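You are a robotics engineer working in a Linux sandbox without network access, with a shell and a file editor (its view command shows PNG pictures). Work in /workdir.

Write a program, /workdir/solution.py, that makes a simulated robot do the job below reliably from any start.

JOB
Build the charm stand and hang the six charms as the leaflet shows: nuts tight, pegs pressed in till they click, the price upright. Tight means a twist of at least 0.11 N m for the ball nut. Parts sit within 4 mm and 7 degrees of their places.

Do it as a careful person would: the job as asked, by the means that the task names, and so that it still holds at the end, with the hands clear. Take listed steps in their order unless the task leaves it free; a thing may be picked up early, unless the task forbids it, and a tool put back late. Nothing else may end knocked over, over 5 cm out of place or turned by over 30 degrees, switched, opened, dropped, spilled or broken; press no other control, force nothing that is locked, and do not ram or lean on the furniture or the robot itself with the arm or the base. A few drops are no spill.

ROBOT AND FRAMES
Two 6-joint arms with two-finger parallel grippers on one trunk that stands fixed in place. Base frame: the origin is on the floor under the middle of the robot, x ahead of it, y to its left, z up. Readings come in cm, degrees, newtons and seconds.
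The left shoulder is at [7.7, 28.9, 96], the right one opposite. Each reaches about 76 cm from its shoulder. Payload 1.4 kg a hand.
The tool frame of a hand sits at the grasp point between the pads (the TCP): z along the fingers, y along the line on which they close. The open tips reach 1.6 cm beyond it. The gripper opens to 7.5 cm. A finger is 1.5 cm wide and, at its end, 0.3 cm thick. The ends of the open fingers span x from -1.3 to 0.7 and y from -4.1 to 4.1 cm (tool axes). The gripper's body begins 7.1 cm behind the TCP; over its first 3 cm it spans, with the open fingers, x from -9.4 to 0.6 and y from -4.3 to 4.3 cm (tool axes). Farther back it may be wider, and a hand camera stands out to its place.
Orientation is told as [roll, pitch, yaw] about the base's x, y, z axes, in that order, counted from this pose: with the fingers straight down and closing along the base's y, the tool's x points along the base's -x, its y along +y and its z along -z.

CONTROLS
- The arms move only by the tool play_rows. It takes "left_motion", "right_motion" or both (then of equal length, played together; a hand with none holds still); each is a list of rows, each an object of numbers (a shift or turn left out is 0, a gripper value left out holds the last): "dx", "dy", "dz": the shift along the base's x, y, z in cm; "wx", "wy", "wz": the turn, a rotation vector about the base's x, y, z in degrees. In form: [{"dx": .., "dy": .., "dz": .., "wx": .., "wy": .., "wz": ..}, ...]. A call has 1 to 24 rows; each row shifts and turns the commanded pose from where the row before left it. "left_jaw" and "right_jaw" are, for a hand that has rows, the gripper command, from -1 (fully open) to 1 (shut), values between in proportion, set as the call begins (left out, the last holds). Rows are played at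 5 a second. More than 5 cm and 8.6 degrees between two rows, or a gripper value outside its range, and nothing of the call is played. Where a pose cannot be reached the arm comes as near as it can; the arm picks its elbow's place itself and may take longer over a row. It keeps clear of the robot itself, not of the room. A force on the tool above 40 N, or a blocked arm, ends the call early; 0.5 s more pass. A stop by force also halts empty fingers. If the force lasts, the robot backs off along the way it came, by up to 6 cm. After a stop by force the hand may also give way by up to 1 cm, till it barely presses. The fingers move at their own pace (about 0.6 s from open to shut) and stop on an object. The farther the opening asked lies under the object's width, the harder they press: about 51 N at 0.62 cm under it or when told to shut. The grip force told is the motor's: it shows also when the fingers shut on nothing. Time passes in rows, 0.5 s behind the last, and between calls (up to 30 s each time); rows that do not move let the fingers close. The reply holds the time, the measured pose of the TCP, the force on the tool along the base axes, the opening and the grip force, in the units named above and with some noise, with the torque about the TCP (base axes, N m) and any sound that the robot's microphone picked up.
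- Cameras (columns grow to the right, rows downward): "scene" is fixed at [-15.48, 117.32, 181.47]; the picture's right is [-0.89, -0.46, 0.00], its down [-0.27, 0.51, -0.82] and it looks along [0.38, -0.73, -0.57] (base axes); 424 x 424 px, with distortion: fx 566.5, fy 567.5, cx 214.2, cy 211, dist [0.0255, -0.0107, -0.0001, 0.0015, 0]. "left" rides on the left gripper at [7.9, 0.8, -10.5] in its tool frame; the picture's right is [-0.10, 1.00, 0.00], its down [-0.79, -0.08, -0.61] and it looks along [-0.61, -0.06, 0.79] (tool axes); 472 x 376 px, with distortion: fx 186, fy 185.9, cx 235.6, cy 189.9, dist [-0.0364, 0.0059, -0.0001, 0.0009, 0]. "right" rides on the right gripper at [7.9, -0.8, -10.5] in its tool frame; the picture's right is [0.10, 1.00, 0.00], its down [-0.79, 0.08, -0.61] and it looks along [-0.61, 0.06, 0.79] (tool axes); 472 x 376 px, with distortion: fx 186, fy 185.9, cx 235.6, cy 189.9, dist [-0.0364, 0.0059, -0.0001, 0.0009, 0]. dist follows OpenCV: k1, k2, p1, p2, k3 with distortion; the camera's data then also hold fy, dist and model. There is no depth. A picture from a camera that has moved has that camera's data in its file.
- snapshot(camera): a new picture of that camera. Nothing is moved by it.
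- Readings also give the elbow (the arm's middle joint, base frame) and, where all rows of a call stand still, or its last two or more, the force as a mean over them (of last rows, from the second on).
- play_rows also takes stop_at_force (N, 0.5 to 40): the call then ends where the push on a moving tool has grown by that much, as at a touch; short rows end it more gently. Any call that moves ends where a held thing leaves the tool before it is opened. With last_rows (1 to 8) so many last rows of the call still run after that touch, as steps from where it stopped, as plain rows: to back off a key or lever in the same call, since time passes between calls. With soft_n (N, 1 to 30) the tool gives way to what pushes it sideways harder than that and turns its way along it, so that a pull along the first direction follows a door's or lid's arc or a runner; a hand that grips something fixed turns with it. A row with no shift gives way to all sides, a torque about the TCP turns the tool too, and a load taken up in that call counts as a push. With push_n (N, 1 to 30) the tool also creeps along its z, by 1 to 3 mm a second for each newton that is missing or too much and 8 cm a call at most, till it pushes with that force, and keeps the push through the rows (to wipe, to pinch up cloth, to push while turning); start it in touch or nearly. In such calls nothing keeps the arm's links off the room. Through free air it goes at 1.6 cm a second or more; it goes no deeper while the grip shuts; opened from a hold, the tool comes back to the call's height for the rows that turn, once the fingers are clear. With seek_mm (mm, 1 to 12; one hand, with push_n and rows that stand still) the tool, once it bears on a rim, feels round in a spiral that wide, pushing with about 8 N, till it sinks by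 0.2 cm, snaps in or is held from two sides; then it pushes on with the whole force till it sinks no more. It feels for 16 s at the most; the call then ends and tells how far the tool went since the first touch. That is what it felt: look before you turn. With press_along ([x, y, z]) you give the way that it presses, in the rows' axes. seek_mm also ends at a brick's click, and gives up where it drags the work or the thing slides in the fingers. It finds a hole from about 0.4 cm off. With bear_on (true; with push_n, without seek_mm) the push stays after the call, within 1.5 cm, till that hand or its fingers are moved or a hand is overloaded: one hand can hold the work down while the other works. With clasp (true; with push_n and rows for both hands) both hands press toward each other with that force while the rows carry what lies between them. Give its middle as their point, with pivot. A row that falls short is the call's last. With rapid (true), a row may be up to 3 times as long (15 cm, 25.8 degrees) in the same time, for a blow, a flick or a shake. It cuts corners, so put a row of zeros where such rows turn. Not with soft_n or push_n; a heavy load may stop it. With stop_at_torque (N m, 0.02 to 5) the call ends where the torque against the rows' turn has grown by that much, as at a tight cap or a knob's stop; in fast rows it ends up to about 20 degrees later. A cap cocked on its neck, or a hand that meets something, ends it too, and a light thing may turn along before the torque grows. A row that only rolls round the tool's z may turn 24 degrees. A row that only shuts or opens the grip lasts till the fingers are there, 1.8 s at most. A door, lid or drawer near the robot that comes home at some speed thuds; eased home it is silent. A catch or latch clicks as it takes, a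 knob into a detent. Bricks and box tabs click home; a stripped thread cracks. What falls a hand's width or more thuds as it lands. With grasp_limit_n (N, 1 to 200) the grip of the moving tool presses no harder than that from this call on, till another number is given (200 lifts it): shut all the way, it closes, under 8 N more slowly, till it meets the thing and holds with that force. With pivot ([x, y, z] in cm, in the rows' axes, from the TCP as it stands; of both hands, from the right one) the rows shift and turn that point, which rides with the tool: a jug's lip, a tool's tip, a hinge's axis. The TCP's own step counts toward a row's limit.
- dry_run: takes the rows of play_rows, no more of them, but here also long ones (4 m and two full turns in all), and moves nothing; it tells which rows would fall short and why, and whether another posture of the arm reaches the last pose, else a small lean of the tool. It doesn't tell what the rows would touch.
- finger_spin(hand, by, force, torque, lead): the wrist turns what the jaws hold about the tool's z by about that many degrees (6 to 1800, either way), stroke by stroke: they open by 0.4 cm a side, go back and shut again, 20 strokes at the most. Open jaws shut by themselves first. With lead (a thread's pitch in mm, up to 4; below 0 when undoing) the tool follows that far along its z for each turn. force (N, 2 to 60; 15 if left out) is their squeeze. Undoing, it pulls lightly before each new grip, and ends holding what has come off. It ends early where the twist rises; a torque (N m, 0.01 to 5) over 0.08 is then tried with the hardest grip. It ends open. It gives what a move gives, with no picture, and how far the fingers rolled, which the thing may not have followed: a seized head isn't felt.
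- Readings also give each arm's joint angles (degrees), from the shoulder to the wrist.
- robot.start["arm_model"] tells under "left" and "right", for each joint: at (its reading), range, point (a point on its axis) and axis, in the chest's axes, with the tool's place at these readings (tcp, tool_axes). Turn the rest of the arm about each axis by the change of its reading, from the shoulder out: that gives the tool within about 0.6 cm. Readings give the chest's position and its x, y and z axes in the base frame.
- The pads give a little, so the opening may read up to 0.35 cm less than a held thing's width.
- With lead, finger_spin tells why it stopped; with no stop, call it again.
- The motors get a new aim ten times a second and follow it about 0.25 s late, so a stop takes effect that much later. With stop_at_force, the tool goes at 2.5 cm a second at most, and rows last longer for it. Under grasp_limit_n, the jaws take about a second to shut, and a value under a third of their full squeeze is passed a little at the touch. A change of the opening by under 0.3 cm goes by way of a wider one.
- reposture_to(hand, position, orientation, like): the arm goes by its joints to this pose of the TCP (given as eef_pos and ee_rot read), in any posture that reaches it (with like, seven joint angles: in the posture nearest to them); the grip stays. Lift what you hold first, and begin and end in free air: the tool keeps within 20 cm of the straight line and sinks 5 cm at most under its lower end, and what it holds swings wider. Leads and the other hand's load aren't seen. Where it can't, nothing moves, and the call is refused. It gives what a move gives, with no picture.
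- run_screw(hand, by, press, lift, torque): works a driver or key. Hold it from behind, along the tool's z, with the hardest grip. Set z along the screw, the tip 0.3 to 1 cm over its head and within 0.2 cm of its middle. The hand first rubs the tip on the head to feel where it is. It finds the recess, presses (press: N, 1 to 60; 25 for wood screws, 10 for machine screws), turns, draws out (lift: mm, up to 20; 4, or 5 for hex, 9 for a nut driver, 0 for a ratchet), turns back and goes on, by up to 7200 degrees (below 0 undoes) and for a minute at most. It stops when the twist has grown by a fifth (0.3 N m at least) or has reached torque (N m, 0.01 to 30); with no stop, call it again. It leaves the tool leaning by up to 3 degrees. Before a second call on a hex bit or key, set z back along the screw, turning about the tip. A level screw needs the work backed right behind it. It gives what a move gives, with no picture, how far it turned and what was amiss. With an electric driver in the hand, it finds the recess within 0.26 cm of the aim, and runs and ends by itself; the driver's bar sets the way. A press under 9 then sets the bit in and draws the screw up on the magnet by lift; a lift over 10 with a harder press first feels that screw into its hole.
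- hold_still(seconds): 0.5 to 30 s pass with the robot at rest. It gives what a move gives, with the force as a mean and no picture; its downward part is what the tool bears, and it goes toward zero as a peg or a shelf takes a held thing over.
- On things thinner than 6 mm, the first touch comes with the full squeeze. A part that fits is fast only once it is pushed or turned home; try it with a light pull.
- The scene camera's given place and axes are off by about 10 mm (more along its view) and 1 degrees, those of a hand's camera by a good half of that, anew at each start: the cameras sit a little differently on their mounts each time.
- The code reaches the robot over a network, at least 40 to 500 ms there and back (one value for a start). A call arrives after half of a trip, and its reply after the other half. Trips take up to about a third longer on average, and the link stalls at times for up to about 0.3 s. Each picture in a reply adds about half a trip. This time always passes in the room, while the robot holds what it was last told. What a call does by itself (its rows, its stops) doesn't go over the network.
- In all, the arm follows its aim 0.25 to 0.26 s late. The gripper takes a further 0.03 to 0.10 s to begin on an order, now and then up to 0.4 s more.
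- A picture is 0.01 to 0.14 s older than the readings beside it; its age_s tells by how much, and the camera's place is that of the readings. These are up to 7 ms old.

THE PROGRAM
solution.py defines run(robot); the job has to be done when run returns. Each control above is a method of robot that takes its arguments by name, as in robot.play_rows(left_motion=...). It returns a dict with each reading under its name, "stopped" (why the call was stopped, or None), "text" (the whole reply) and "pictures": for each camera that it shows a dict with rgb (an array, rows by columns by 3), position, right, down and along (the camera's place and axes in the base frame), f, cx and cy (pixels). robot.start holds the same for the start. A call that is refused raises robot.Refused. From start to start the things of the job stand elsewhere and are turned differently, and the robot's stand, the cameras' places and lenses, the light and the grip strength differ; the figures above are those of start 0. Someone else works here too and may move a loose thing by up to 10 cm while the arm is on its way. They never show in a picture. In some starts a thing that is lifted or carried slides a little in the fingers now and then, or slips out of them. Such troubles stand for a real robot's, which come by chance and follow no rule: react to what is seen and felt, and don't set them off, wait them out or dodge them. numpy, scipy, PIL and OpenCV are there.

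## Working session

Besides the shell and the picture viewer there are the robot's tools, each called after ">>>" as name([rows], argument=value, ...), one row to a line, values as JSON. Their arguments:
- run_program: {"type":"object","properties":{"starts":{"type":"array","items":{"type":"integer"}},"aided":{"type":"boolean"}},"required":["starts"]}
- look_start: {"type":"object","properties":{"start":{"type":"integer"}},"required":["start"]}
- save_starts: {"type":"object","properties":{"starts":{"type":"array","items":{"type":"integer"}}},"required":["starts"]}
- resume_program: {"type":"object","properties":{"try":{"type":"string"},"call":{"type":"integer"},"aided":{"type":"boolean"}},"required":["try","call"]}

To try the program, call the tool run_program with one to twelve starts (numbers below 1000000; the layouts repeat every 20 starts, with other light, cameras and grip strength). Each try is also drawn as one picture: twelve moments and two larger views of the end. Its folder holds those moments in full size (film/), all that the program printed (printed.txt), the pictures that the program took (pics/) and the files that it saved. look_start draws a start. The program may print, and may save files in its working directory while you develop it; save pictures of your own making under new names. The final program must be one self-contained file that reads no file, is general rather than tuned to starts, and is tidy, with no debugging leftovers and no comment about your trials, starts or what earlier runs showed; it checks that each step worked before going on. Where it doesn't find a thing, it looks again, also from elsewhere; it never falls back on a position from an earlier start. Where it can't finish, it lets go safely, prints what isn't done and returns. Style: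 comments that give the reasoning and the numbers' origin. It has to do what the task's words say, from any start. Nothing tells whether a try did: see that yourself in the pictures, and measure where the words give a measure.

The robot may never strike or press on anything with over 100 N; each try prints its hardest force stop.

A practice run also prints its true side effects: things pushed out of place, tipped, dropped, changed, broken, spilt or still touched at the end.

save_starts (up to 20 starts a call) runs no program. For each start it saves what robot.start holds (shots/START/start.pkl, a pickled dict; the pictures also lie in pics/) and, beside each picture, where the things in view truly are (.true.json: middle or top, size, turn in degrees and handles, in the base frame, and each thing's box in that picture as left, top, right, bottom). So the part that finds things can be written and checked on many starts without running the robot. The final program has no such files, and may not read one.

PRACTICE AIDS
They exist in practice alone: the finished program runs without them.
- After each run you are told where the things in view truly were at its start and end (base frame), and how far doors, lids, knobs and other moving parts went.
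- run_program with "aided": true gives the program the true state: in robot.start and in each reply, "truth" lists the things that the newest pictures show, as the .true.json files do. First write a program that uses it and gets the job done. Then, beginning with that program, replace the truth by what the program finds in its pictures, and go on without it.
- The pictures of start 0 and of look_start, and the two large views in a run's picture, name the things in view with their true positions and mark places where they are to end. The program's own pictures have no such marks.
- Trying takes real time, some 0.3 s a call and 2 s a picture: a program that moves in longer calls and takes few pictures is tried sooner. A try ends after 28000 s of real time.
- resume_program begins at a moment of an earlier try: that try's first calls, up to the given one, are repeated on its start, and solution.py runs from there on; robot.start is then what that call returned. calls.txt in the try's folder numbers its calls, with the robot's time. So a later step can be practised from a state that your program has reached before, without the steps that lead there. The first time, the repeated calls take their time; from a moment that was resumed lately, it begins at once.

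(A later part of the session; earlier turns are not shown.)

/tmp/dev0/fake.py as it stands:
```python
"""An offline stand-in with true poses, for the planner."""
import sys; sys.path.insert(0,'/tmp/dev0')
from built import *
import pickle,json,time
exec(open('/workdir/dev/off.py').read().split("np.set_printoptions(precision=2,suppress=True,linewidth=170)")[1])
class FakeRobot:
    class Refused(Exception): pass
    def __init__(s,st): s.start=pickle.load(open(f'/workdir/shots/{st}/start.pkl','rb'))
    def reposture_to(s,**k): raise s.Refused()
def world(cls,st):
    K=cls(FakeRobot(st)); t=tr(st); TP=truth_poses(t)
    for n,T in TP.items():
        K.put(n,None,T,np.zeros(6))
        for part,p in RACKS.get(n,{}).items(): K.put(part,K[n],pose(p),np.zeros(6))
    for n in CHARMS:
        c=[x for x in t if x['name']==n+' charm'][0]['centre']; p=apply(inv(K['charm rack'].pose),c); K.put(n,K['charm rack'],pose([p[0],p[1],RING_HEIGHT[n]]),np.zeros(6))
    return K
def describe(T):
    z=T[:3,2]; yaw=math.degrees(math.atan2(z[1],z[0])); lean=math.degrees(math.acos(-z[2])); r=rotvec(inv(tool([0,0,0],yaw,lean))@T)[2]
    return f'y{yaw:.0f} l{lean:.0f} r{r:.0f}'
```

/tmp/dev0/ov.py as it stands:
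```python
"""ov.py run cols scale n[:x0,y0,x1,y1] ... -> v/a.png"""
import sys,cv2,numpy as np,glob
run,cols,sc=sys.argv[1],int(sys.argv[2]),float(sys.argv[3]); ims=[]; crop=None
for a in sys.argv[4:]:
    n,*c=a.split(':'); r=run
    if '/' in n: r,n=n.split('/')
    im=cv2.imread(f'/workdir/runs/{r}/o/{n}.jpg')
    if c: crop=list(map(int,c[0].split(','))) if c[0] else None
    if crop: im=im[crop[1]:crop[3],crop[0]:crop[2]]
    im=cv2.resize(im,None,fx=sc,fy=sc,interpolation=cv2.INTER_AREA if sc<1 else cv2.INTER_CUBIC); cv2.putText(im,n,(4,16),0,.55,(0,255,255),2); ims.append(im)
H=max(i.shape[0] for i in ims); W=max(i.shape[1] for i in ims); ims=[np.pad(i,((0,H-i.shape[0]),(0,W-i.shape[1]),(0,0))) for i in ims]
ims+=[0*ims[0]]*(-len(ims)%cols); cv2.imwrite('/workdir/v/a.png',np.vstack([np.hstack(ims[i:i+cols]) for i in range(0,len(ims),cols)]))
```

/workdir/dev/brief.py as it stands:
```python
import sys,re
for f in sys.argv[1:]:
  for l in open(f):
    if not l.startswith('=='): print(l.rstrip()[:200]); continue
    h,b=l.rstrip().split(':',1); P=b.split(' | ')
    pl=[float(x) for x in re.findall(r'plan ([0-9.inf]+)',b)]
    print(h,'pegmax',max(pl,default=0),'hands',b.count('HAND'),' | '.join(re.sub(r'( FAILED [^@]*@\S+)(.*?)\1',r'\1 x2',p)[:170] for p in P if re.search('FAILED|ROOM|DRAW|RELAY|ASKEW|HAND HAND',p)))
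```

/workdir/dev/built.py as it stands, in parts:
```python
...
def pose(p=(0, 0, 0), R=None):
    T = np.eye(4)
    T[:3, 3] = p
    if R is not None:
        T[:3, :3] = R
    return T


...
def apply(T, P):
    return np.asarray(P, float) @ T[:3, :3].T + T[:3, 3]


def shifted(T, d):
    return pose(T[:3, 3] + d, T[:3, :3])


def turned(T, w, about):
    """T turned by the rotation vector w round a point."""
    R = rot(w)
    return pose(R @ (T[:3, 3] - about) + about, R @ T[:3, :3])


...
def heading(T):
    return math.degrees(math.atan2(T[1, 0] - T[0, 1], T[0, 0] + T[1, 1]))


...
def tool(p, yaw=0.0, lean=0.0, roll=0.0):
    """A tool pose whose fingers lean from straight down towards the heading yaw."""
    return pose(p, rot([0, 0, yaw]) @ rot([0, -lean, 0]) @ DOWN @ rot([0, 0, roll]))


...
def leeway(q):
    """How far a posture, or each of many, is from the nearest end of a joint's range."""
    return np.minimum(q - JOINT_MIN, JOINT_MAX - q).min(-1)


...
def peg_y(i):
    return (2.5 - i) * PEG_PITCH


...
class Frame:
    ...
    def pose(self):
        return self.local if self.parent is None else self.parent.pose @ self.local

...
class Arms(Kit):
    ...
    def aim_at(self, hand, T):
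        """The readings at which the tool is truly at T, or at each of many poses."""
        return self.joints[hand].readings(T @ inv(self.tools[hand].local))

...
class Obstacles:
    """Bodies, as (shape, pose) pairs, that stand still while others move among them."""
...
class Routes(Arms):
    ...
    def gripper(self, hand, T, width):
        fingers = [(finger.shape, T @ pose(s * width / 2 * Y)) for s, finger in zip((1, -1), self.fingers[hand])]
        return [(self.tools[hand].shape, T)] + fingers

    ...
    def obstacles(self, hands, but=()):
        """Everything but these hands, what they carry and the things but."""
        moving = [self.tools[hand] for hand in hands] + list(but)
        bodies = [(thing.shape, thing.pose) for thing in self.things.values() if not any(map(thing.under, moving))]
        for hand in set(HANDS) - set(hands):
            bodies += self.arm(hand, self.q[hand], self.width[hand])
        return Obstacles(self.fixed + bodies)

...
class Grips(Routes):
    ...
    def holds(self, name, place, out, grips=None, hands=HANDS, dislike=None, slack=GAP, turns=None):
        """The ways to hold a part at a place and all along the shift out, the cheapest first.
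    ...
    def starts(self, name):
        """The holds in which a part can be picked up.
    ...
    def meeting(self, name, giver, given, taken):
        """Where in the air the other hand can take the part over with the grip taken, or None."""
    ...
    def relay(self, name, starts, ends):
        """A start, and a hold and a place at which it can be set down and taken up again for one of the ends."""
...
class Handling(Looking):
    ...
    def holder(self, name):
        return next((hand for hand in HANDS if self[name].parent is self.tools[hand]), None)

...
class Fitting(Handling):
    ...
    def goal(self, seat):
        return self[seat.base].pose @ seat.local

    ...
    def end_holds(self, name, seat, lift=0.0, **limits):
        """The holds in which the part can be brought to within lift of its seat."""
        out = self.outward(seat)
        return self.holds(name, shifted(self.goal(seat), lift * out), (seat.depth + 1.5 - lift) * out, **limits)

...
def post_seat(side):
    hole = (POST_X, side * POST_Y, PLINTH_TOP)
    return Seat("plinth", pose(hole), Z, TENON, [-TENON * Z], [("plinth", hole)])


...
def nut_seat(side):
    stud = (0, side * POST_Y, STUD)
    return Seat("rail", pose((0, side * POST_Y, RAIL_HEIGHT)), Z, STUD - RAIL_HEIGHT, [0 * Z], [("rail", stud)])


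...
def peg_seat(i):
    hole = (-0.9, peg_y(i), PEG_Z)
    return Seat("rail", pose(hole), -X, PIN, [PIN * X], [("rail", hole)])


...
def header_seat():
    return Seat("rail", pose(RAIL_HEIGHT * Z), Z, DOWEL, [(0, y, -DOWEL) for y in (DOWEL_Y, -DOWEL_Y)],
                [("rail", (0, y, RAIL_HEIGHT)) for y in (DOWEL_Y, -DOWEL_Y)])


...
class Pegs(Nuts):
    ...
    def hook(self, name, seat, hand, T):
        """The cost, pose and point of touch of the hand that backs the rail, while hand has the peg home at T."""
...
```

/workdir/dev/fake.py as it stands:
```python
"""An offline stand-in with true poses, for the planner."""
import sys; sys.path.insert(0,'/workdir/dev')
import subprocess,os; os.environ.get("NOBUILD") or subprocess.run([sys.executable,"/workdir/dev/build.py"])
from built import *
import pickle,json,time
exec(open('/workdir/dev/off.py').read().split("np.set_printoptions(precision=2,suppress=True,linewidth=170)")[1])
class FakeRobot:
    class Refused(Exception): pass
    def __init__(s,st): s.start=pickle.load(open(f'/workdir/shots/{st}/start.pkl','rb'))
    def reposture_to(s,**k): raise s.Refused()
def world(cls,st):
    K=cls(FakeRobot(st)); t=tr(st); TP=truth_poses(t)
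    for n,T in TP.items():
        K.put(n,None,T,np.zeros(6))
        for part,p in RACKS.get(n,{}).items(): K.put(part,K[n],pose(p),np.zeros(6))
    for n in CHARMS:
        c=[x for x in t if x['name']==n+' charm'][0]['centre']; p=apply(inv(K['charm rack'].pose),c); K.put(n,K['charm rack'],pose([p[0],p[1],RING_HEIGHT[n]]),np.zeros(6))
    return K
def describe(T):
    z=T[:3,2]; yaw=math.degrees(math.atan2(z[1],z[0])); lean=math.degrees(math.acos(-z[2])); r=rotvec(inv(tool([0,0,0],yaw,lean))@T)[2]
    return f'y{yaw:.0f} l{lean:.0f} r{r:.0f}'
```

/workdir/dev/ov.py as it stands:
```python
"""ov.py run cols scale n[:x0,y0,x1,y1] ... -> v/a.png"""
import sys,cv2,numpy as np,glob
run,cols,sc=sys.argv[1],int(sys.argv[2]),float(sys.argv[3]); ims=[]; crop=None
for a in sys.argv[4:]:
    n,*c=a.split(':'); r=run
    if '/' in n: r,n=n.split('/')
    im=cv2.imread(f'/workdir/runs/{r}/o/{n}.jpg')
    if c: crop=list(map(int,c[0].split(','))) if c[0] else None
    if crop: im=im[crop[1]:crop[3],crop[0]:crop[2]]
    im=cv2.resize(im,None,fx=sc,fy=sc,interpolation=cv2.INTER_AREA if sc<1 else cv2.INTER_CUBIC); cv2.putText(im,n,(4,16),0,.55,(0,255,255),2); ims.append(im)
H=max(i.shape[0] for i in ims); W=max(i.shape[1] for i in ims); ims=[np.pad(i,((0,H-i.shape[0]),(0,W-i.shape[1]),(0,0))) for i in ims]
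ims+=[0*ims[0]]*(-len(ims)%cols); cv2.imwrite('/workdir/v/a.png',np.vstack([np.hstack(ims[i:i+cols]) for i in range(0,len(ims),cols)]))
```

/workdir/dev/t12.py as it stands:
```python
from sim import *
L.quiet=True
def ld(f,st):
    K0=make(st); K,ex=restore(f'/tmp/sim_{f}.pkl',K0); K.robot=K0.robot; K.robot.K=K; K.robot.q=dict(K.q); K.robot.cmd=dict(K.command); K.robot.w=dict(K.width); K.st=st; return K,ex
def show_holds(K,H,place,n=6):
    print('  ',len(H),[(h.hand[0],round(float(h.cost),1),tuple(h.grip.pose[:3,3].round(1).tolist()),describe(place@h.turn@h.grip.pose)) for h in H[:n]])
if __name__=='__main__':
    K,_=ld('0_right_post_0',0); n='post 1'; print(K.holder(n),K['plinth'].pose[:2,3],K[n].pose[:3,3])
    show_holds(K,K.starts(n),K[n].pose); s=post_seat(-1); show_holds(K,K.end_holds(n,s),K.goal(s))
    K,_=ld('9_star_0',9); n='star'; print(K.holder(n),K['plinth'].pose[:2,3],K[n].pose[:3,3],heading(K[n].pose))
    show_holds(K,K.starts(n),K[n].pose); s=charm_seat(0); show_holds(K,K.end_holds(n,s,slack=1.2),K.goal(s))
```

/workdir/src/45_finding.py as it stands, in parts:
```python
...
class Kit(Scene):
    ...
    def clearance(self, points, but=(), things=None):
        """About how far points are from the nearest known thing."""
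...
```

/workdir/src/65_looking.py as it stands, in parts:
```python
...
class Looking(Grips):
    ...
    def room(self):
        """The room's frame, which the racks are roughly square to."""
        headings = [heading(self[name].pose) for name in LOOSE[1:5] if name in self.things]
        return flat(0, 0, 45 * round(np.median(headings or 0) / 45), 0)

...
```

View /workdir/v/a.png

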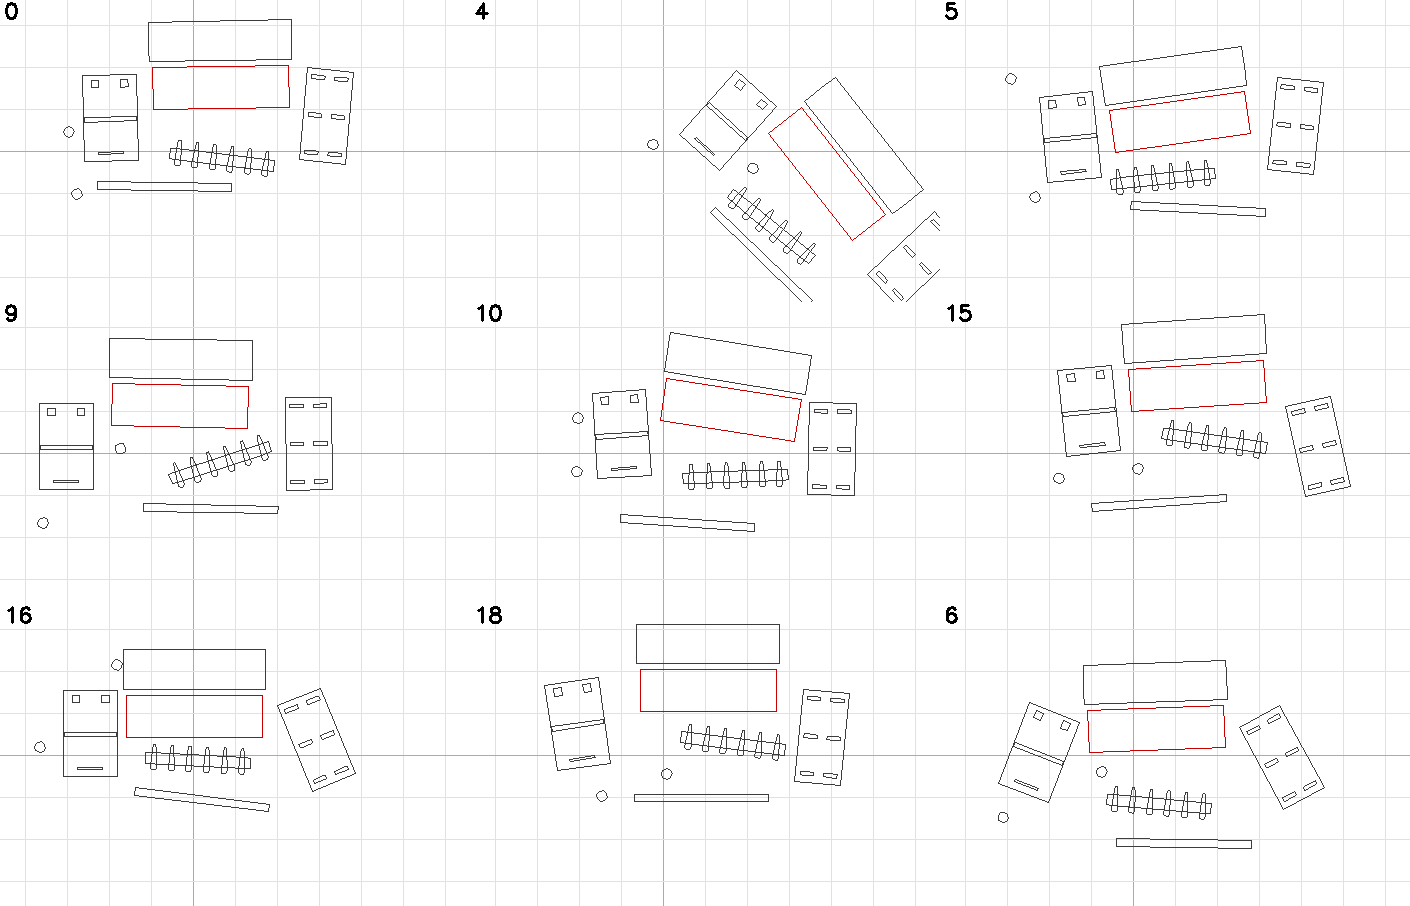

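```bash
cd /workdir/dev; cat > t13.py <<'EOF'
from t12 import *
K,_=ld('0_right_post_0',0); n='post 1'; S=K.starts(n); s=post_seat(-1); E=K.end_holds(n,s)
print(sorted({(round(h.grip.pose[2,3],1),round(float(np.degrees(np.arccos(-h.grip.pose[2,2]))))) for h in S}))
print(sorted({(round(h.grip.pose[2,3],1),round(float(np.degrees(np.arccos(-h.grip.pose[2,2]))))) for h in E}))
def tb(hand,grip): return [K.gripper(hand, grip.pose @ pose(-back * Z), min(grip.width + GAP, OPEN)) for back in (0, 1.5, APPROACH)]
res=[]
for a in S:
  for b in E:
    for t in SYMMETRY['post']:
        tk=b.grip._replace(pose=t@b.grip.pose); r=9
        for hand,still,other in (('left',a.grip,tk),('right',tk,a.grip)):
            H=Obstacles(K.gripper(hand,still.pose,still.width)); r=min(r,*[H.room(st) for st in tb(OTHER[hand],other)])
            if r<0.3: break
        res.append((r,a.grip.pose[:3,3].round(1),a.grip.pose[:3,2].round(1),tk.pose[:3,3].round(1),tk.pose[:3,2].round(1),a,tk))
res.sort(key=lambda r:-r[0])
for r in res[:14]: print(r[:5],K.meeting(n,'left',r[5].grip,r[6]) is not None)
EOF
NOBUILD=1 python3 t13.py;  cat /tmp/s1.txt /tmp/s2.txt | python3 brief.py /dev/stdin | cut -c1-700
```

```text
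[(np.float64(7.2), 60), (np.float64(7.8), 70), (np.float64(7.9), 60), (np.float64(8.0), 50), (np.float64(11.4), 50), (np.float64(11.4), 60), (np.float64(11.4), 70), (np.float64(11.4), 80), (np.float64(11.4), 90), (np.float64(11.5), 40), (np.float64(11.7), 90), (np.float64(11.8), 80), (np.float64(12.0), 70), (np.float64(12.1), 60), (np.float64(12.2), 50), (np.float64(12.3), 40)]
[(np.float64(5.9), 60), (np.float64(7.2), 60), (np.float64(7.2), 70), (np.float64(7.8), 70), (np.float64(7.9), 60), (np.float64(8.0), 50), (np.float64(11.4), 50), (np.float64(11.4), 60), (np.float64(11.4), 70), (np.float64(11.4), 80), (np.float64(11.4), 90), (np.float64(11.5), 30), (np.float64(11.5), 40), (np.float64(11.7), 90), (np.float64(11.8), 80), (np.float64(12.0), 70), (np.float64(12.1), 60), (np.float64(12.2), 50), (np.float64(12.3), 40), (np.float64(12.4), 30)]
(np.float64(0.43073070221931403), array([-0.7,  0. ,  7.9]), array([ 0.9,  0. , -0.5]), array([0.7, 0. , 7.8]), array([-0.9,  0. , -0.3])) False
(np.float64(0.43073070221931403), array([0.7, 0. , 7.9]), array([-0.9,  0. , -0.5]), array([-0.7,  0. ,  7.8]), array([ 0.9,  0. , -0.3])) False
(np.float64(0.43073070221931403), array([-0.8,  0. , 11.8]), array([ 1. ,  0. , -0.2]), array([ 0.6,  0. , 12.2]), array([-0.8,  0. , -0.6])) False
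(np.float64(0.43073070221931403), array([-0.7,  0. , 12. ]), array([ 0.9,  0. , -0.3]), array([ 0.7,  0. , 12.1]), array([-0.9,  0. , -0.5])) False
(np.float64(0.43073070221931403), array([-0.7,  0. , 12.1]), array([ 0.9,  0. , -0.5]), array([ 0.7,  0. , 12. ]), array([-0.9,  0. , -0.3])) False
(np.float64(0.43073070221931403), array([ 0.7,  0. , 12.1]), array([-0.9,  0. , -0.5]), array([-0.7,  0. , 12. ]), array([ 0.9,  0. , -0.3])) False
(np.float64(0.43073070221931403), array([ 0.7,  0. , 12. ]), array([-0.9,  0. , -0.3]), array([-0.7,  0. , 12.1]), array([ 0.9,  0. , -0.5])) False
(np.float64(0.43073070221931403), array([ 0.8,  0. , 11.8]), array([-1. ,  0. , -0.2]), array([-0.6,  0. , 12.2]), array([ 0.8,  0. , -0.6])) False
(np.float64(0.43073070221931403), array([-0.6,  0. , 12.2]), array([ 0.8,  0. , -0.6]), array([ 0.8,  0. , 11.8]), array([-1. ,  0. , -0.2])) False
(np.float64(0.43073070221931403), array([ 0.6,  0. , 12.2]), array([-0.8,  0. , -0.6]), array([-0.8,  0. , 11.8]), array([ 1. ,  0. , -0.2])) False
(np.float64(0.43073070221931403), array([-0.8,  0. , 11.7]), array([ 1., -0.,  0.]), array([ 0.5,  0. , 12.3]), array([-0.6,  0. , -0.8])) False
(np.float64(0.43073070221931403), array([ 0.8,  0. , 11.7]), array([-1.,  0., -0.]), array([-0.5,  0. , 12.3]), array([ 0.6,  0. , -0.8])) False
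(np.float64(0.43073070221931403), array([0.7, 0. , 7.8]), array([-0.9,  0. , -0.3]), array([-0.7,  0. ,  7.9]), array([ 0.9,  0. , -0.5])) False
(np.float64(0.43073070221931403), array([-0.7,  0. ,  7.8]), array([ 0.9,  0. , -0.3]), array([0.7, 0. , 7.9]), array([-0.9,  0. , -0.5])) False
== 2 calls 418 looks 247 clock 1279 cpu 87 pegmax 7.8 hands 4 header: l3.1 HAND HAND
== 4 calls 310 looks 226 clock 977 cpu 96 pegmax 0 hands 0 DRAW: [ 44. -39.] -52 (78) -> [ 42. -36.] -64 (72) | rail: r2.3 FAILED no free way @bridge>hover>bring>travel>travel>route>route x2 | nut 1 tight: FAILED out of reach @tighten>tighten>sweep x2 | peg 1: FAILED out of reach @press_peg>next_hole>next_hole x2 | peg 2: FAILED out of reach @press_peg>next_hole>next_hole x2 | peg 3: FAILED out of reach @press_peg>next_hole>next_hole x2 | peg 4: FAILED out of reach @press_peg>next_hole>next_hole x2 | peg 5: FAILED out of reach @press_peg>next_hole>next_hole x2 | peg 6: FAILED out of reach @press_peg>next_hole>next_hole x2
== 7 calls 383 looks 239 clock 1200 cpu 114 pegmax 8.0 hands 2 
== 9 calls 393 looks 234 clock 1195 cpu 109 pegmax 8.1 hands 2 star: FAILED no way to hold it @hang>fetch>chain_of x2
== 11 calls 415 looks 236 clock 1223 cpu 72 pegmax 8.8 hands 2 header: FAILED no way to hold it @crown>fetch>chain_of x2
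== 0 calls 415 looks 242 clock 1225 cpu 83 pegmax 8.0 hands 2 DRAW: [65. -7.] 1 (73) -> [61. -5.] -5 (68) | right post: FAILED no way to hold it @install>fetch>chain_of x2
== 3 calls 427 looks 252 clock 1302 cpu 105 pegmax 8.9 hands 5 header: l3.8 HAND FAILED no free way @crown>fetch>hand_over>hand_over>reach_in>travel>travel>route>route HAND HAND
== 6 calls 404 looks 243 clock 1253 cpu 136 pegmax 7.0 hands 3 star: r0.3 ROOM -1.34 | flower: r0.3 ROOM -0.24
== 8 calls 413 looks 239 clock 1224 cpu 102 pegmax 6.9 hands 2 
== 10 calls 369 looks 251 clock 1151 cpu 125 pegmax 9.0 hands 2 DRAW: [ 60. -16.] -9 (75) -> [ 58. -15.] -15 (72) | nut 1 tight: FAILED no free way @tighten>tighten>steady>grab>grab>reach_in>travel>travel>route>route x2 | nut 0 started: l1.7 RELAY r1.5 | peg 5: FAILED out of reach @press_peg>next_hole>next_hole x2 | peg 6: FAILED out of reach @press_peg>next_hole>next_hole x2
```

```bash
cd /workdir/dev; cat > t13.py <<'EOF'
from t12 import *
K,_=ld('11_header_0',11); n='header'; print(K.holder(n),K['plinth'].pose[:2,3],K[n].pose[:3,3],heading(K[n].pose))
S=K.starts(n); s=header_seat(); E=K.end_holds(n,s,lift=1.0,slack=0.4)
show_holds(K,S,K[n].pose,20); show_holds(K,E,K.goal(s),20)
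EOF
NOBUILD=1 python3 t13.py; V=1 LAST=flower NOBUILD=1 python3 sim.py 6 2>&1 | grep -A12 "PLAN star" | cut -c1-200
```

```text
None [62.8 -3.5] [66.7  26.35 76.4 ] -1.0447920138064957
   0 []
   52 [('r', 1.9, (-0.7, -0.0, 2.5), 'y5 l70 r-90'), ('r', 2.0, (-0.7, 0.1, 2.5), 'y-6 l70 r-94'), ('r', 2.1, (-0.6, -0.2, 2.5), 'y16 l70 r-86'), ('r', 2.1, (-0.7, 0.0, 2.5), 'y5 l70 r90'), ('r', 2.1, (-0.7, -0.1, 2.5), 'y16 l70 r94'), ('r', 2.2, (-0.7, 1.5, 2.5), 'y5 l70 r-90'), ('r', 2.2, (-0.7, -1.5, 2.5), 'y5 l70 r-90'), ('l', 2.2, (-0.6, 0.3, 2.5), 'y-16 l71 r83'), ('r', 2.2, (-0.6, -0.3, 2.5), 'y26 l71 r-83'), ('r', 2.2, (-0.7, -1.4, 2.5), 'y-6 l70 r-94'), ('l', 2.2, (-0.6, 0.2, 2.5), 'y-6 l70 r86'), ('r', 2.3, (-0.7, -1.5, 2.5), 'y5 l70 r90'), ('r', 2.4, (-0.6, 1.3, 2.5), 'y16 l70 r-86'), ('r', 2.4, (-0.6, -1.7, 2.5), 'y16 l70 r-86'), ('r', 2.4, (-0.7, -1.6, 2.5), 'y16 l70 r94'), ('r', 2.4, (-0.7, 1.6, 2.5), 'y-6 l70 r-94'), ('l', 2.4, (-0.6, 0.4, 2.5), 'y-27 l73 r80'), ('r', 2.4, (-0.6, -0.4, 2.5), 'y37 l73 r-80'), ('l', 2.4, (-0.6, 1.7, 2.5), 'y-6 l70 r86'), ('r', 2.4, (-0.7, 1.5, 2.5), 'y5 l70 r90')]
PLAN star right [0.56 0.   0.23] [-0.87  0.   -0.5 ] False
  lenient route 0.15
  CHECK star 40 1.0
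  CHECK star 40 1.0
  at grip [ 0.02 -0.01 -0.01] [0.01 0.01 0.02]
  clasp star right 2.7 of 2.8
  PICKED star 40 1.0 3.49
  ring [-0.73  0.01  0.  ]
  ring [1.27 0.08 0.  ]
  ring [-0.02  0.03  0.01]
PLACED star 80 1.0 [0. 0. 0.] [0. 0. 0.] [] []
PLAN flower right [-0.51  0.    0.32] [ 0.77  0.   -0.64] False
  CHECK flower 40 1.0
```

```bash
cd /workdir/dev; cat > t13.py <<'EOF'
from t12 import *
K,_=ld('11_header_0',11); n='header'; place=K[n].pose
for dx in (0,-1,-2,-3,-4):
  o=[]
  for angle in (0,7,12,17,22,27):
    best=-99
    for y in (4.6,-4.6):
        turns = np.array([turned(np.eye(4), s * angle * Z, y * Y) for s in (1, -1)])
        grips = [grip for grip in K.grips(n) if grip.width == 1 and abs(grip.pose[1, 3] - y) < 1]
        P=(shifted(place,dx*X)@turns)[None]@np.array([g.pose for g in grips])[:,None]
        corners = np.vstack([apply(T, shape.corners) for shape, T in K.gripper("left", np.eye(4), 3)])
        above = (P[..., 2, :3] @ corners.T).min(-1) + P[..., 2, 3] > TABLE
        q=K.aim_at('left',P); lw=np.minimum(leeway(q),leeway(K.aim_at('left',pose(LIFT)@P))); lw[~above]=-99; best=max(best,lw.max())
    o.append(round(best))
  print(dx,o)
EOF
NOBUILD=1 python3 t13.py; sleep 200; cat /tmp/s1.txt /tmp/s2.txt | python3 brief.py /dev/stdin | grep "== 1[2-9]" | cut -c1-900
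```

```text
0 [-8, -8, -8, -8, 0, 24]
-1 [-8, -8, -8, -8, 16, 31]
-2 [-8, -8, -8, -1, 25, 31]
-3 [-8, -8, -8, 16, 28, 31]
-4 [-8, -8, -8, 25, 28, 37]
== 13 calls 410 looks 243 clock 1249 cpu 107 pegmax 7.0 hands 3 
== 15 calls 368 looks 256 clock 1169 cpu 113 pegmax 0 hands 6 DRAW: [ 66. -15.] 4 (80) -> [ 64. -15.] -2 (77) | nut 1 started: FAILED no way to hold it @start_nut>fetch>chain_of x2 | peg 1: FAILED out of reach @press_peg>next_hole>next_hole x2 | peg 2: FAILED out of reach @press_peg>next_hole>next_hole x2 | peg 3: FAILED out of reach @press_peg>next_hole>next_hole x2 | peg 4: FAILED out of reach @press_peg>next_hole>next_hole x2 | peg 5: FAILED out of reach @press_peg>next_hole>next_hole x2 | peg 6: FAILED out of reach @press_peg>next_hole>next_hole x2 | star: r0.3 HAND HAND | tree: r1.5 HAND HAND
== 17 calls 411 looks 243 clock 1223 cpu 104 pegmax 7.8 hands 2 nut 1 started: r1.6 FAILED no free way @start_nut>fetch>pick>pick>reach_in>travel>travel>park>route>route r1.6
== 19 calls 397 looks 234 clock 1222 cpu 82 pegmax 8.2 hands 2 star: FAILED no way to hold it @hang>fetch>chain_of x2
== 12 calls 416 looks 242 clock 1264 cpu 135 pegmax 8.1 hands 3 nut 1 started: l1.6 FAILED no free way @start_nut>fetch>pick>pick>reach_in>travel>travel>park>route>route l1.6 | star: FAILED no way to hold it @hang>fetch>chain_of x2 | header: l3.3 ASKEW 7 HAND HAND
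== 14 calls 415 looks 244 clock 1266 cpu 99 pegmax 7.1 hands 2 nut 0 started: l1.7 RELAY r1.6
== 16 calls 407 looks 238 clock 1231 cpu 75 pegmax 7.3 hands 2 nut 0 started: FAILED no way to hold it @start_nut>fetch>chain_of x2
== 18 calls 375 looks 235 clock 1110 cpu 70 pegmax 9.5 hands 2 DRAW: [ 65. -11.] 0 (76) -> [64. -4.] -6 (69) | right post: FAILED no way to hold it @install>fetch>chain_of x2 | peg 5: FAILED out of reach @press_peg>next_hole>next_hole x2 | peg 6: FAILED out of reach @press_peg>next_hole>next_hole x2 | star: FAILED no way to hold it @hang>fetch>chain_of x2
```

```bash
cd /workdir/dev; cat > t13.py <<'EOF'
from t12 import *
for f,st in (('18_peg_5_0',18),('10_peg_5_0',10)):
    K,_=ld(f,st); print(st,K['plinth'].pose[:2,3],heading(K['plinth'].pose),{n:round(2.5-T[1,3]/4.6+1) for n,T in K.homes.items() if n[:3]=='peg'})
    left=[n for n in RACKS['peg rack'] if n not in K.homes]
    for n in left:
        for hand in HANDS: print(n,hand,K[n].pose[:3,3],sorted({round(math.degrees(math.acos(h.grip.pose[0,2]))) for h in K.holds(n,K[n].pose,LIFT,hands=[hand])}))
    for i in range(6):
        if peg_y(i) in [T[1,3] for n,T in K.homes.items() if n[:3]=='peg']: continue
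        for hand in HANDS:
            seat=peg_seat(i); E=K.end_holds(left[0],seat,hands=[hand],dislike=peg_dislike); o=[]
            for e in E:
                a=round(math.degrees(math.acos(e.grip.pose[0,2]))); T=K.goal(seat)@e.turn@e.grip.pose; o.append(f'{a}: c{e.cost:.1f} hook {K.hook(left[0],seat,hand,T)[0]:.1f}')
            print('   hole',i+1,hand,len(E),o[:8])
K,_=ld('16_nut_0_started_0',16); n='nut 0'; print(K[n].pose[:3,3],K['nut 1'].pose[:3,3]); show_holds(K,K.starts(n),K[n].pose)
K,_=ld('15_nut_1_started_0',15); n='nut 1'; print(K[n].pose[:3,3],K.holder(n)); show_holds(K,K.starts(n),K[n].pose,12); s=nut_seat(-1); show_holds(K,K.end_holds(n,s,lift=THREAD),K.goal(s),12); print(K.spots)
EOF
NOBUILD=1 python3 t13.py
```

```text
18 [64.23 -3.85] -6.154555672453134 {'peg 0': 6, 'peg 1': 5, 'peg 2': 1, 'peg 5': 4}
peg 3 left [ 54.7  -18.93  75.86] []
peg 3 right [ 54.7  -18.93  75.86] [40]
peg 4 left [ 54.19 -23.1   75.86] []
peg 4 right [ 54.19 -23.1   75.86] [40]
   hole 2 left 30 ['10: c1.1 hook 4.1', '10: c1.1 hook 4.1', '0: c1.3 hook 4.1', '0: c1.3 hook 4.1', '30: c1.5 hook 5.2', '30: c1.5 hook 5.2', '20: c1.7 hook 5.2', '20: c1.7 hook 5.2']
   hole 2 right 28 ['10: c0.7 hook 3.6', '10: c0.7 hook 3.6', '0: c0.7 hook 3.3', '0: c0.7 hook 3.3', '20: c0.8 hook 3.6', '20: c0.8 hook 3.6', '10: c1.1 hook 3.3', '10: c1.1 hook 3.3']
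   hole 3 left 26 ['10: c0.8 hook 2.9', '10: c0.8 hook 2.9', '20: c1.0 hook 2.9', '20: c1.0 hook 2.9', '0: c1.0 hook 2.9', '0: c1.0 hook 2.9', '20: c1.3 hook 2.5', '20: c1.3 hook 2.5']
   hole 3 right 26 ['10: c0.7 hook 3.9', '10: c0.7 hook 3.9', '0: c0.9 hook 3.9', '0: c0.9 hook 3.9', '10: c1.4 hook 3.8', '10: c1.4 hook 3.8', '20: c1.8 hook 3.9', '20: c1.8 hook 3.9']
10 [ 58.34 -15.3 ] -15.212707470578723 {'peg 0': 6, 'peg 1': 5, 'peg 2': 4, 'peg 3': 1}
peg 4 left [ 46.84 -23.43  75.86] []
peg 4 right [ 46.84 -23.43  75.86] [40]
peg 5 left [ 46.98 -27.62  75.86] []
peg 5 right [ 46.98 -27.62  75.86] [40]
   hole 2 left 28 ['10: c1.0 hook 0.9', '10: c1.0 hook 0.9', '0: c1.1 hook 0.9', '0: c1.1 hook 0.9', '20: c1.3 hook 0.9', '20: c1.3 hook 0.9', '30: c1.3 hook 0.9', '30: c1.3 hook 0.9']
   hole 2 right 32 ['20: c0.8 hook 3.6', '20: c0.8 hook 3.6', '10: c0.8 hook 3.6', '10: c0.8 hook 3.6', '40: c1.2 hook inf', '40: c1.2 hook inf', '30: c1.3 hook 3.6', '30: c1.3 hook 3.6']
   hole 3 left 26 ['0: c0.9 hook 0.9', '0: c0.9 hook 0.9', '10: c1.0 hook 0.8', '10: c1.0 hook 0.8', '20: c1.0 hook 0.9', '20: c1.0 hook 0.9', '10: c1.2 hook 0.8', '10: c1.2 hook 0.8']
   hole 3 right 30 ['10: c1.3 hook 4.5', '10: c1.3 hook 4.5', '40: c1.7 hook 4.9', '40: c1.7 hook 4.9', '20: c1.8 hook 4.2', '20: c1.8 hook 4.2', '50: c2.0 hook 4.9', '50: c2.0 hook 4.9']
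[71.5 18.1 74. ] [61.4 13.9 90.7]
   0 []
[44.  17.6 74. ] None
   24 [('l', 0.9, (-0.1, 0.0, 2.4), 'y0 l0 r100'), ('l', 1.1, (-0.3, 0.0, 2.4), 'y80 l10 r180'), ('l', 1.1, (0.3, 0.0, 2.4), 'y-115 l10 r-180'), ('l', 1.1, (-0.0, 0.0, 2.4), 'y-10 l10 r0'), ('l', 1.1, (0.0, 0.0, 2.4), 'y-100 l10 r0'), ('l', 1.4, (-0.5, 0.0, 2.3), 'y80 l20 r180'), ('l', 1.4, (0.5, 0.0, 2.3), 'y-100 l20 r-180'), ('l', 1.4, (0.2, 0.0, 2.4), 'y-100 l20 r0'), ('l', 1.4, (-0.2, 0.0, 2.4), 'y-10 l20 r0'), ('l', 1.5, (-0.7, 0.0, 2.2), 'y65 l30 r180'), ('l', 1.5, (0.7, 0.0, 2.2), 'y-100 l30 r-180'), ('l', 1.5, (0.4, 0.0, 2.3), 'y-100 l30 r0')]
   14 [('r', 0.6, (-1.1, 0.0, 1.4), 'y43 l90 r0'), ('r', 0.6, (-1.1, 0.0, 1.6), 'y-2 l80 r0'), ('r', 0.6, (-1.0, 0.0, 1.8), 'y-2 l70 r0'), ('r', 0.6, (-0.9, 0.0, 2.0), 'y-2 l60 r0'), ('r', 0.6, (-0.7, 0.0, 2.1), 'y-2 l50 r0'), ('r', 0.6, (0.7, 0.0, 2.1), 'y-2 l50 r0'), ('r', 0.6, (0.9, 0.0, 2.0), 'y-2 l60 r0'), ('r', 0.6, (1.0, 0.0, 1.8), 'y-2 l70 r0'), ('r', 0.6, (1.1, 0.0, 1.6), 'y-2 l80 r0'), ('r', 0.6, (1.1, 0.0, 1.4), 'y43 l90 r0'), ('r', 1.2, (-0.6, 0.0, 2.2), 'y-2 l40 r0'), ('r', 1.2, (0.6, 0.0, 2.2), 'y-2 l40 r0')]
[[ 39.18 -20.17  74.  ]
 [ 38.9  -16.18  74.  ]
 [ 38.62 -12.19  74.  ]
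 [ 38.34  -8.2   74.  ]
 [ 38.06  -4.2   74.  ]
 [ 37.78  -0.21  74.  ]
 [ 37.5    3.78  74.  ]
 [ 37.22   7.77  74.  ]]
```

```bash
cd /workdir/dev; cat > t13.py <<'EOF'
from t12 import *
K,_=ld('15_nut_1_started_0',15); n='nut 1'; S=K.starts(n); s=nut_seat(-1); E=K.end_holds(n,s,lift=THREAD)
print(sorted({describe(K.goal(s)@h.turn@h.grip.pose).split()[1] for h in E}))
for spot in K.spots[::3]:
    P=pose(spot); H=K.holds(n,P,LIFT); print(spot,K.clearance(spot[None]+Z,[K[n]]),[(h,sorted({describe(P@x.turn@x.grip.pose).split()[1] for x in H if x.hand==h})) for h in HANDS])
print(K.relay(n,S,E))
K,_=ld('16_nut_0_started_0',16); n='nut 0'; P=K[n].pose
corners = np.vstack([apply(T, shape.corners) for shape, T in K.gripper("left", np.eye(4), 3)])
O=K.obstacles(HANDS,[K[n]])
for lean in (30,40,45,50,55,60,70):
  for roll in (0,20,40,60,-20,-40,-60):
    o=[]
    for yaw in (-50,-30,-10,10,30):
        T=tool(P[:3,3]+1.3*Z,yaw,lean,roll)@pose((-0.15,0,-1.1)); q=K.aim_at('left',T)
        o.append(f'{leeway(q):3.0f}/{O.room(K.arm("left",q,4.0)):4.1f}')
    print(lean,roll,round(min(apply(T,corners)[:,2])-74,1),o)
EOF
NOBUILD=1 python3 t13.py
```

```text
['l100', 'l40', 'l50', 'l60', 'l70', 'l80', 'l90']
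[ 39.18 -20.17  74.  ] [10.92] [('left', ['l30', 'l40', 'l50']), ('right', ['l0', 'l10', 'l20', 'l30', 'l40', 'l50'])]
[38.34 -8.2  74.  ] [9.27] [('left', ['l0', 'l10', 'l20', 'l30', 'l40', 'l50']), ('right', ['l0', 'l10', 'l20', 'l30', 'l40', 'l50'])]
[37.5   3.78 74.  ] [8.39] [('left', ['l0', 'l10', 'l20', 'l30', 'l40', 'l50']), ('right', ['l0', 'l10', 'l20', 'l30', 'l40', 'l50'])]
(Hold(cost=np.float64(0.9088628837485392), hand='left', grip=Grip(pose=array([[ 1.  , -0.  ,  0.  , -0.15],
       [-0.  , -1.  ,  0.  ,  0.  ],
       [ 0.  , -0.  , -1.  ,  2.4 ],
       [ 0.  ,  0.  ,  0.  ,  1.  ]]), width=2.6, cost=0.55), turn=array([[ 0., -1.,  0.,  0.],
       [ 1.,  0.,  0.,  0.],
       [ 0.,  0.,  1.,  0.],
       [ 0.,  0.,  0.,  1.]]), approach=array([-0.,  0.,  4.])), Hold(cost=np.float64(0.9089197336167516), hand='left', grip=Grip(pose=array([[ 1.  , -0.  ,  0.  , -0.15],
       [-0.  , -1.  ,  0.  ,  0.  ],
       [ 0.  , -0.  , -1.  ,  2.4 ],
       [ 0.  ,  0.  ,  0.  ,  1.  ]]), width=2.6, cost=0.55), turn=array([[ 0.71, -0.71,  0.  ,  0.  ],
       [ 0.71,  0.71,  0.  ,  0.  ],
       [ 0.  ,  0.  ,  1.  ,  0.  ],
       [ 0.  ,  0.  ,  0.  ,  1.  ]]), approach=array([-0.,  0.,  4.])), array([[ 1.  ,  0.  ,  0.  , 37.5 ],
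       [ 0.  ,  1.  ,  0.  ,  3.78],
       [ 0.  ,  0.  ,  1.  , 74.  ],
       [ 0.  ,  0.  ,  0.  ,  1.  ]]))
30 0 0.5 [' -8/-0.5', ' -8/-1.3', ' -8/-1.3', ' -8/-1.2', ' -8/-0.6']
30 20 0.2 [' -8/-1.5', ' -8/-1.3', ' -8/-1.1', ' -8/-1.4', ' -8/-1.4']
30 40 0.0 [' -8/-0.8', ' -8/-1.4', ' -8/-1.0', ' -8/-1.4', ' -8/-1.3']
30 60 -0.1 [' -8/-0.9', ' -8/-1.3', ' -8/-1.1', ' -8/-1.4', ' -8/-1.2']
30 -20 0.2 [' -8/-0.3', ' -8/-1.3', ' -8/-0.2', ' -8/-0.1', ' -8/-0.3']
30 -40 0.0 [' -8/-0.6', ' -8/-0.4', ' -8/-0.3', ' -8/-1.0', ' -8/-1.0']
30 -60 -0.1 [' -8/-0.7', ' -8/-0.5', ' -8/-0.6', ' -8/-1.1', ' -8/-0.6']
40 0 0.5 [' -8/-0.3', ' -8/-1.3', ' -8/-1.4', ' -8/-1.0', ' -8/-1.0']
40 20 0.1 [' -8/-1.2', ' -8/-1.2', ' -8/-1.0', ' -8/-1.3', ' -8/-1.2']
40 40 -0.1 [' -8/-1.5', '  8/-1.3', ' -1/-1.5', ' -8/-1.2', ' -8/-1.3']
40 60 -0.3 ['  7/-1.3', ' 22/-1.5', ' 15/-1.4', ' -8/-1.4', ' -8/-1.4']
40 -20 0.1 [' -8/-0.4', ' -8/-0.4', ' -8/-1.3', ' -8/-1.4', ' -8/-1.4']
40 -40 -0.1 [' -8/-0.5', ' -8/-0.4', '  0/-1.4', '  8/-1.4', ' -8/-0.8']
40 -60 -0.3 [' -8/-0.9', ' -8/-0.6', ' 15/-1.0', ' 22/-0.9', '  6/-1.4']
45 0 0.5 [' -8/-0.5', '  7/-1.4', ' 18/-1.1', '  6/-1.2', ' -8/-1.4']
45 20 0.1 [' -8/-0.7', ' 17/-1.3', ' 19/-1.5', ' -8/-1.3', ' -8/-1.4']
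45 40 -0.2 ['  8/-1.5', ' 26/-1.5', ' 24/-1.4', ' -8/-0.8', ' -8/-1.2']
45 60 -0.4 [' 22/-0.9', ' 34/-1.4', ' 30/-1.3', ' -5/-1.5', ' -8/-1.5']
45 -20 0.1 [' -8/-0.8', ' -8/-0.3', ' 20/-1.5', ' 17/-1.4', ' -8/-1.5']
45 -40 -0.2 [' -8/-0.6', ' -8/-0.4', ' 24/-1.0', ' 26/-1.3', '  7/-1.2']
45 -60 -0.4 [' -8/-0.8', ' -0/-0.7', ' 30/-0.9', ' 34/-1.5', ' 21/-1.2']
50 0 0.5 [' -8/-1.2', ' 25/-1.1', ' 32/-1.0', ' 25/-1.4', ' -8/-1.2']
50 20 0.1 ['  8/-0.8', ' 31/-1.5', ' 33/-1.4', ' 20/-1.4', ' -8/-1.0']
50 40 -0.2 [' 23/-1.4', ' 37/-1.4', ' 35/-1.4', ' 18/-1.3', ' -8/-1.3']
50 60 -0.4 [' 24/-0.8', ' 43/-1.1', ' 39/-1.5', ' 20/-1.5', ' -8/-1.1']
50 -20 0.1 [' -8/-0.9', ' 21/-0.9', ' 33/-1.3', ' 31/-1.4', '  7/-0.9']
50 -40 -0.2 [' -8/-0.7', ' 19/-0.7', ' 36/-1.2', ' 37/-1.2', ' 22/-0.9']
50 -60 -0.4 [' -8/-0.8', ' 21/-0.8', ' 39/-0.8', ' 42/-1.1', ' 23/-0.9']
55 0 -0.2 ['  8/-1.0', ' 35/-1.3', ' 41/-1.3', ' 35/-1.4', '  6/-1.4']
55 20 -0.3 [' 23/-0.6', ' 40/-1.1', ' 42/-1.3', ' 32/-1.4', ' -8/-1.3']
55 40 -0.3 [' 32/-0.9', ' 45/-1.2', ' 44/-1.5', ' 30/-1.2', ' -8/-1.2']
55 60 -0.5 [' 26/-0.8', ' 44/-1.0', ' 46/-1.1', ' 30/-1.2', ' -8/-0.9']
55 -20 -0.3 [' -8/-0.8', ' 32/-1.1', ' 42/-1.1', ' 40/-1.1', ' 22/-1.2']
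55 -40 -0.3 [' -8/-0.6', ' 30/-0.5', ' 44/-1.1', ' 44/-1.5', ' 32/-1.1']
55 -60 -0.5 [' -8/-0.7', ' 31/-0.8', ' 47/-0.8', ' 43/-1.3', ' 25/-1.3']
60 0 -1.5 [' 22/-1.5', ' 43/-1.5', ' 48/-1.5', ' 43/-1.5', ' 20/-1.5']
60 20 -1.6 [' 31/-1.6', ' 47/-1.6', ' 48/-1.6', ' 39/-1.6', '  6/-1.6']
60 40 -0.7 [' 39/-0.7', ' 48/-1.2', ' 48/-1.4', ' 37/-1.4', ' -8/-1.4']
60 60 -0.5 [' 29/-0.9', ' 45/-1.2', ' 47/-1.1', ' 37/-1.4', ' -8/-1.5']
60 -20 -1.6 ['  9/-1.6', ' 40/-1.6', ' 48/-1.6', ' 46/-1.6', ' 30/-1.6']
60 -40 -0.7 [' -8/-1.2', ' 38/-1.2', ' 48/-1.0', ' 48/-1.1', ' 38/-1.4']
60 -60 -0.5 [' -8/-1.2', ' 37/-0.9', ' 47/-1.2', ' 45/-1.2', ' 28/-1.4']
70 0 -3.9 [' 35/-3.9', ' 45/-3.9', ' 47/-3.9', ' 45/-3.9', ' 34/-3.9']
70 20 -4.0 [' 39/-4.0', ' 46/-4.0', ' 47/-4.0', ' 44/-4.0', ' 26/-4.0']
70 40 -3.0 [' 40/-3.0', ' 46/-3.0', ' 46/-3.0', ' 42/-3.0', ' 16/-3.0']
70 60 -1.1 [' 36/-1.1', ' 45/-1.2', ' 45/-1.2', ' 40/-1.5', '  6/-1.1']
70 -20 -4.0 [' 27/-4.0', ' 44/-4.0', ' 47/-4.0', ' 46/-4.0', ' 39/-4.0']
70 -40 -3.0 [' 18/-3.0', ' 42/-3.0', ' 46/-3.0', ' 46/-3.0', ' 39/-3.0']
70 -60 -1.1 ['  8/-1.2', ' 40/-1.2', ' 45/-1.1', ' 45/-1.2', ' 35/-1.2']
```

```bash
cd /workdir; python3 dev/ov.py 037_start56 2 0.8 4 6 7 8
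```

```text
(no output)
```

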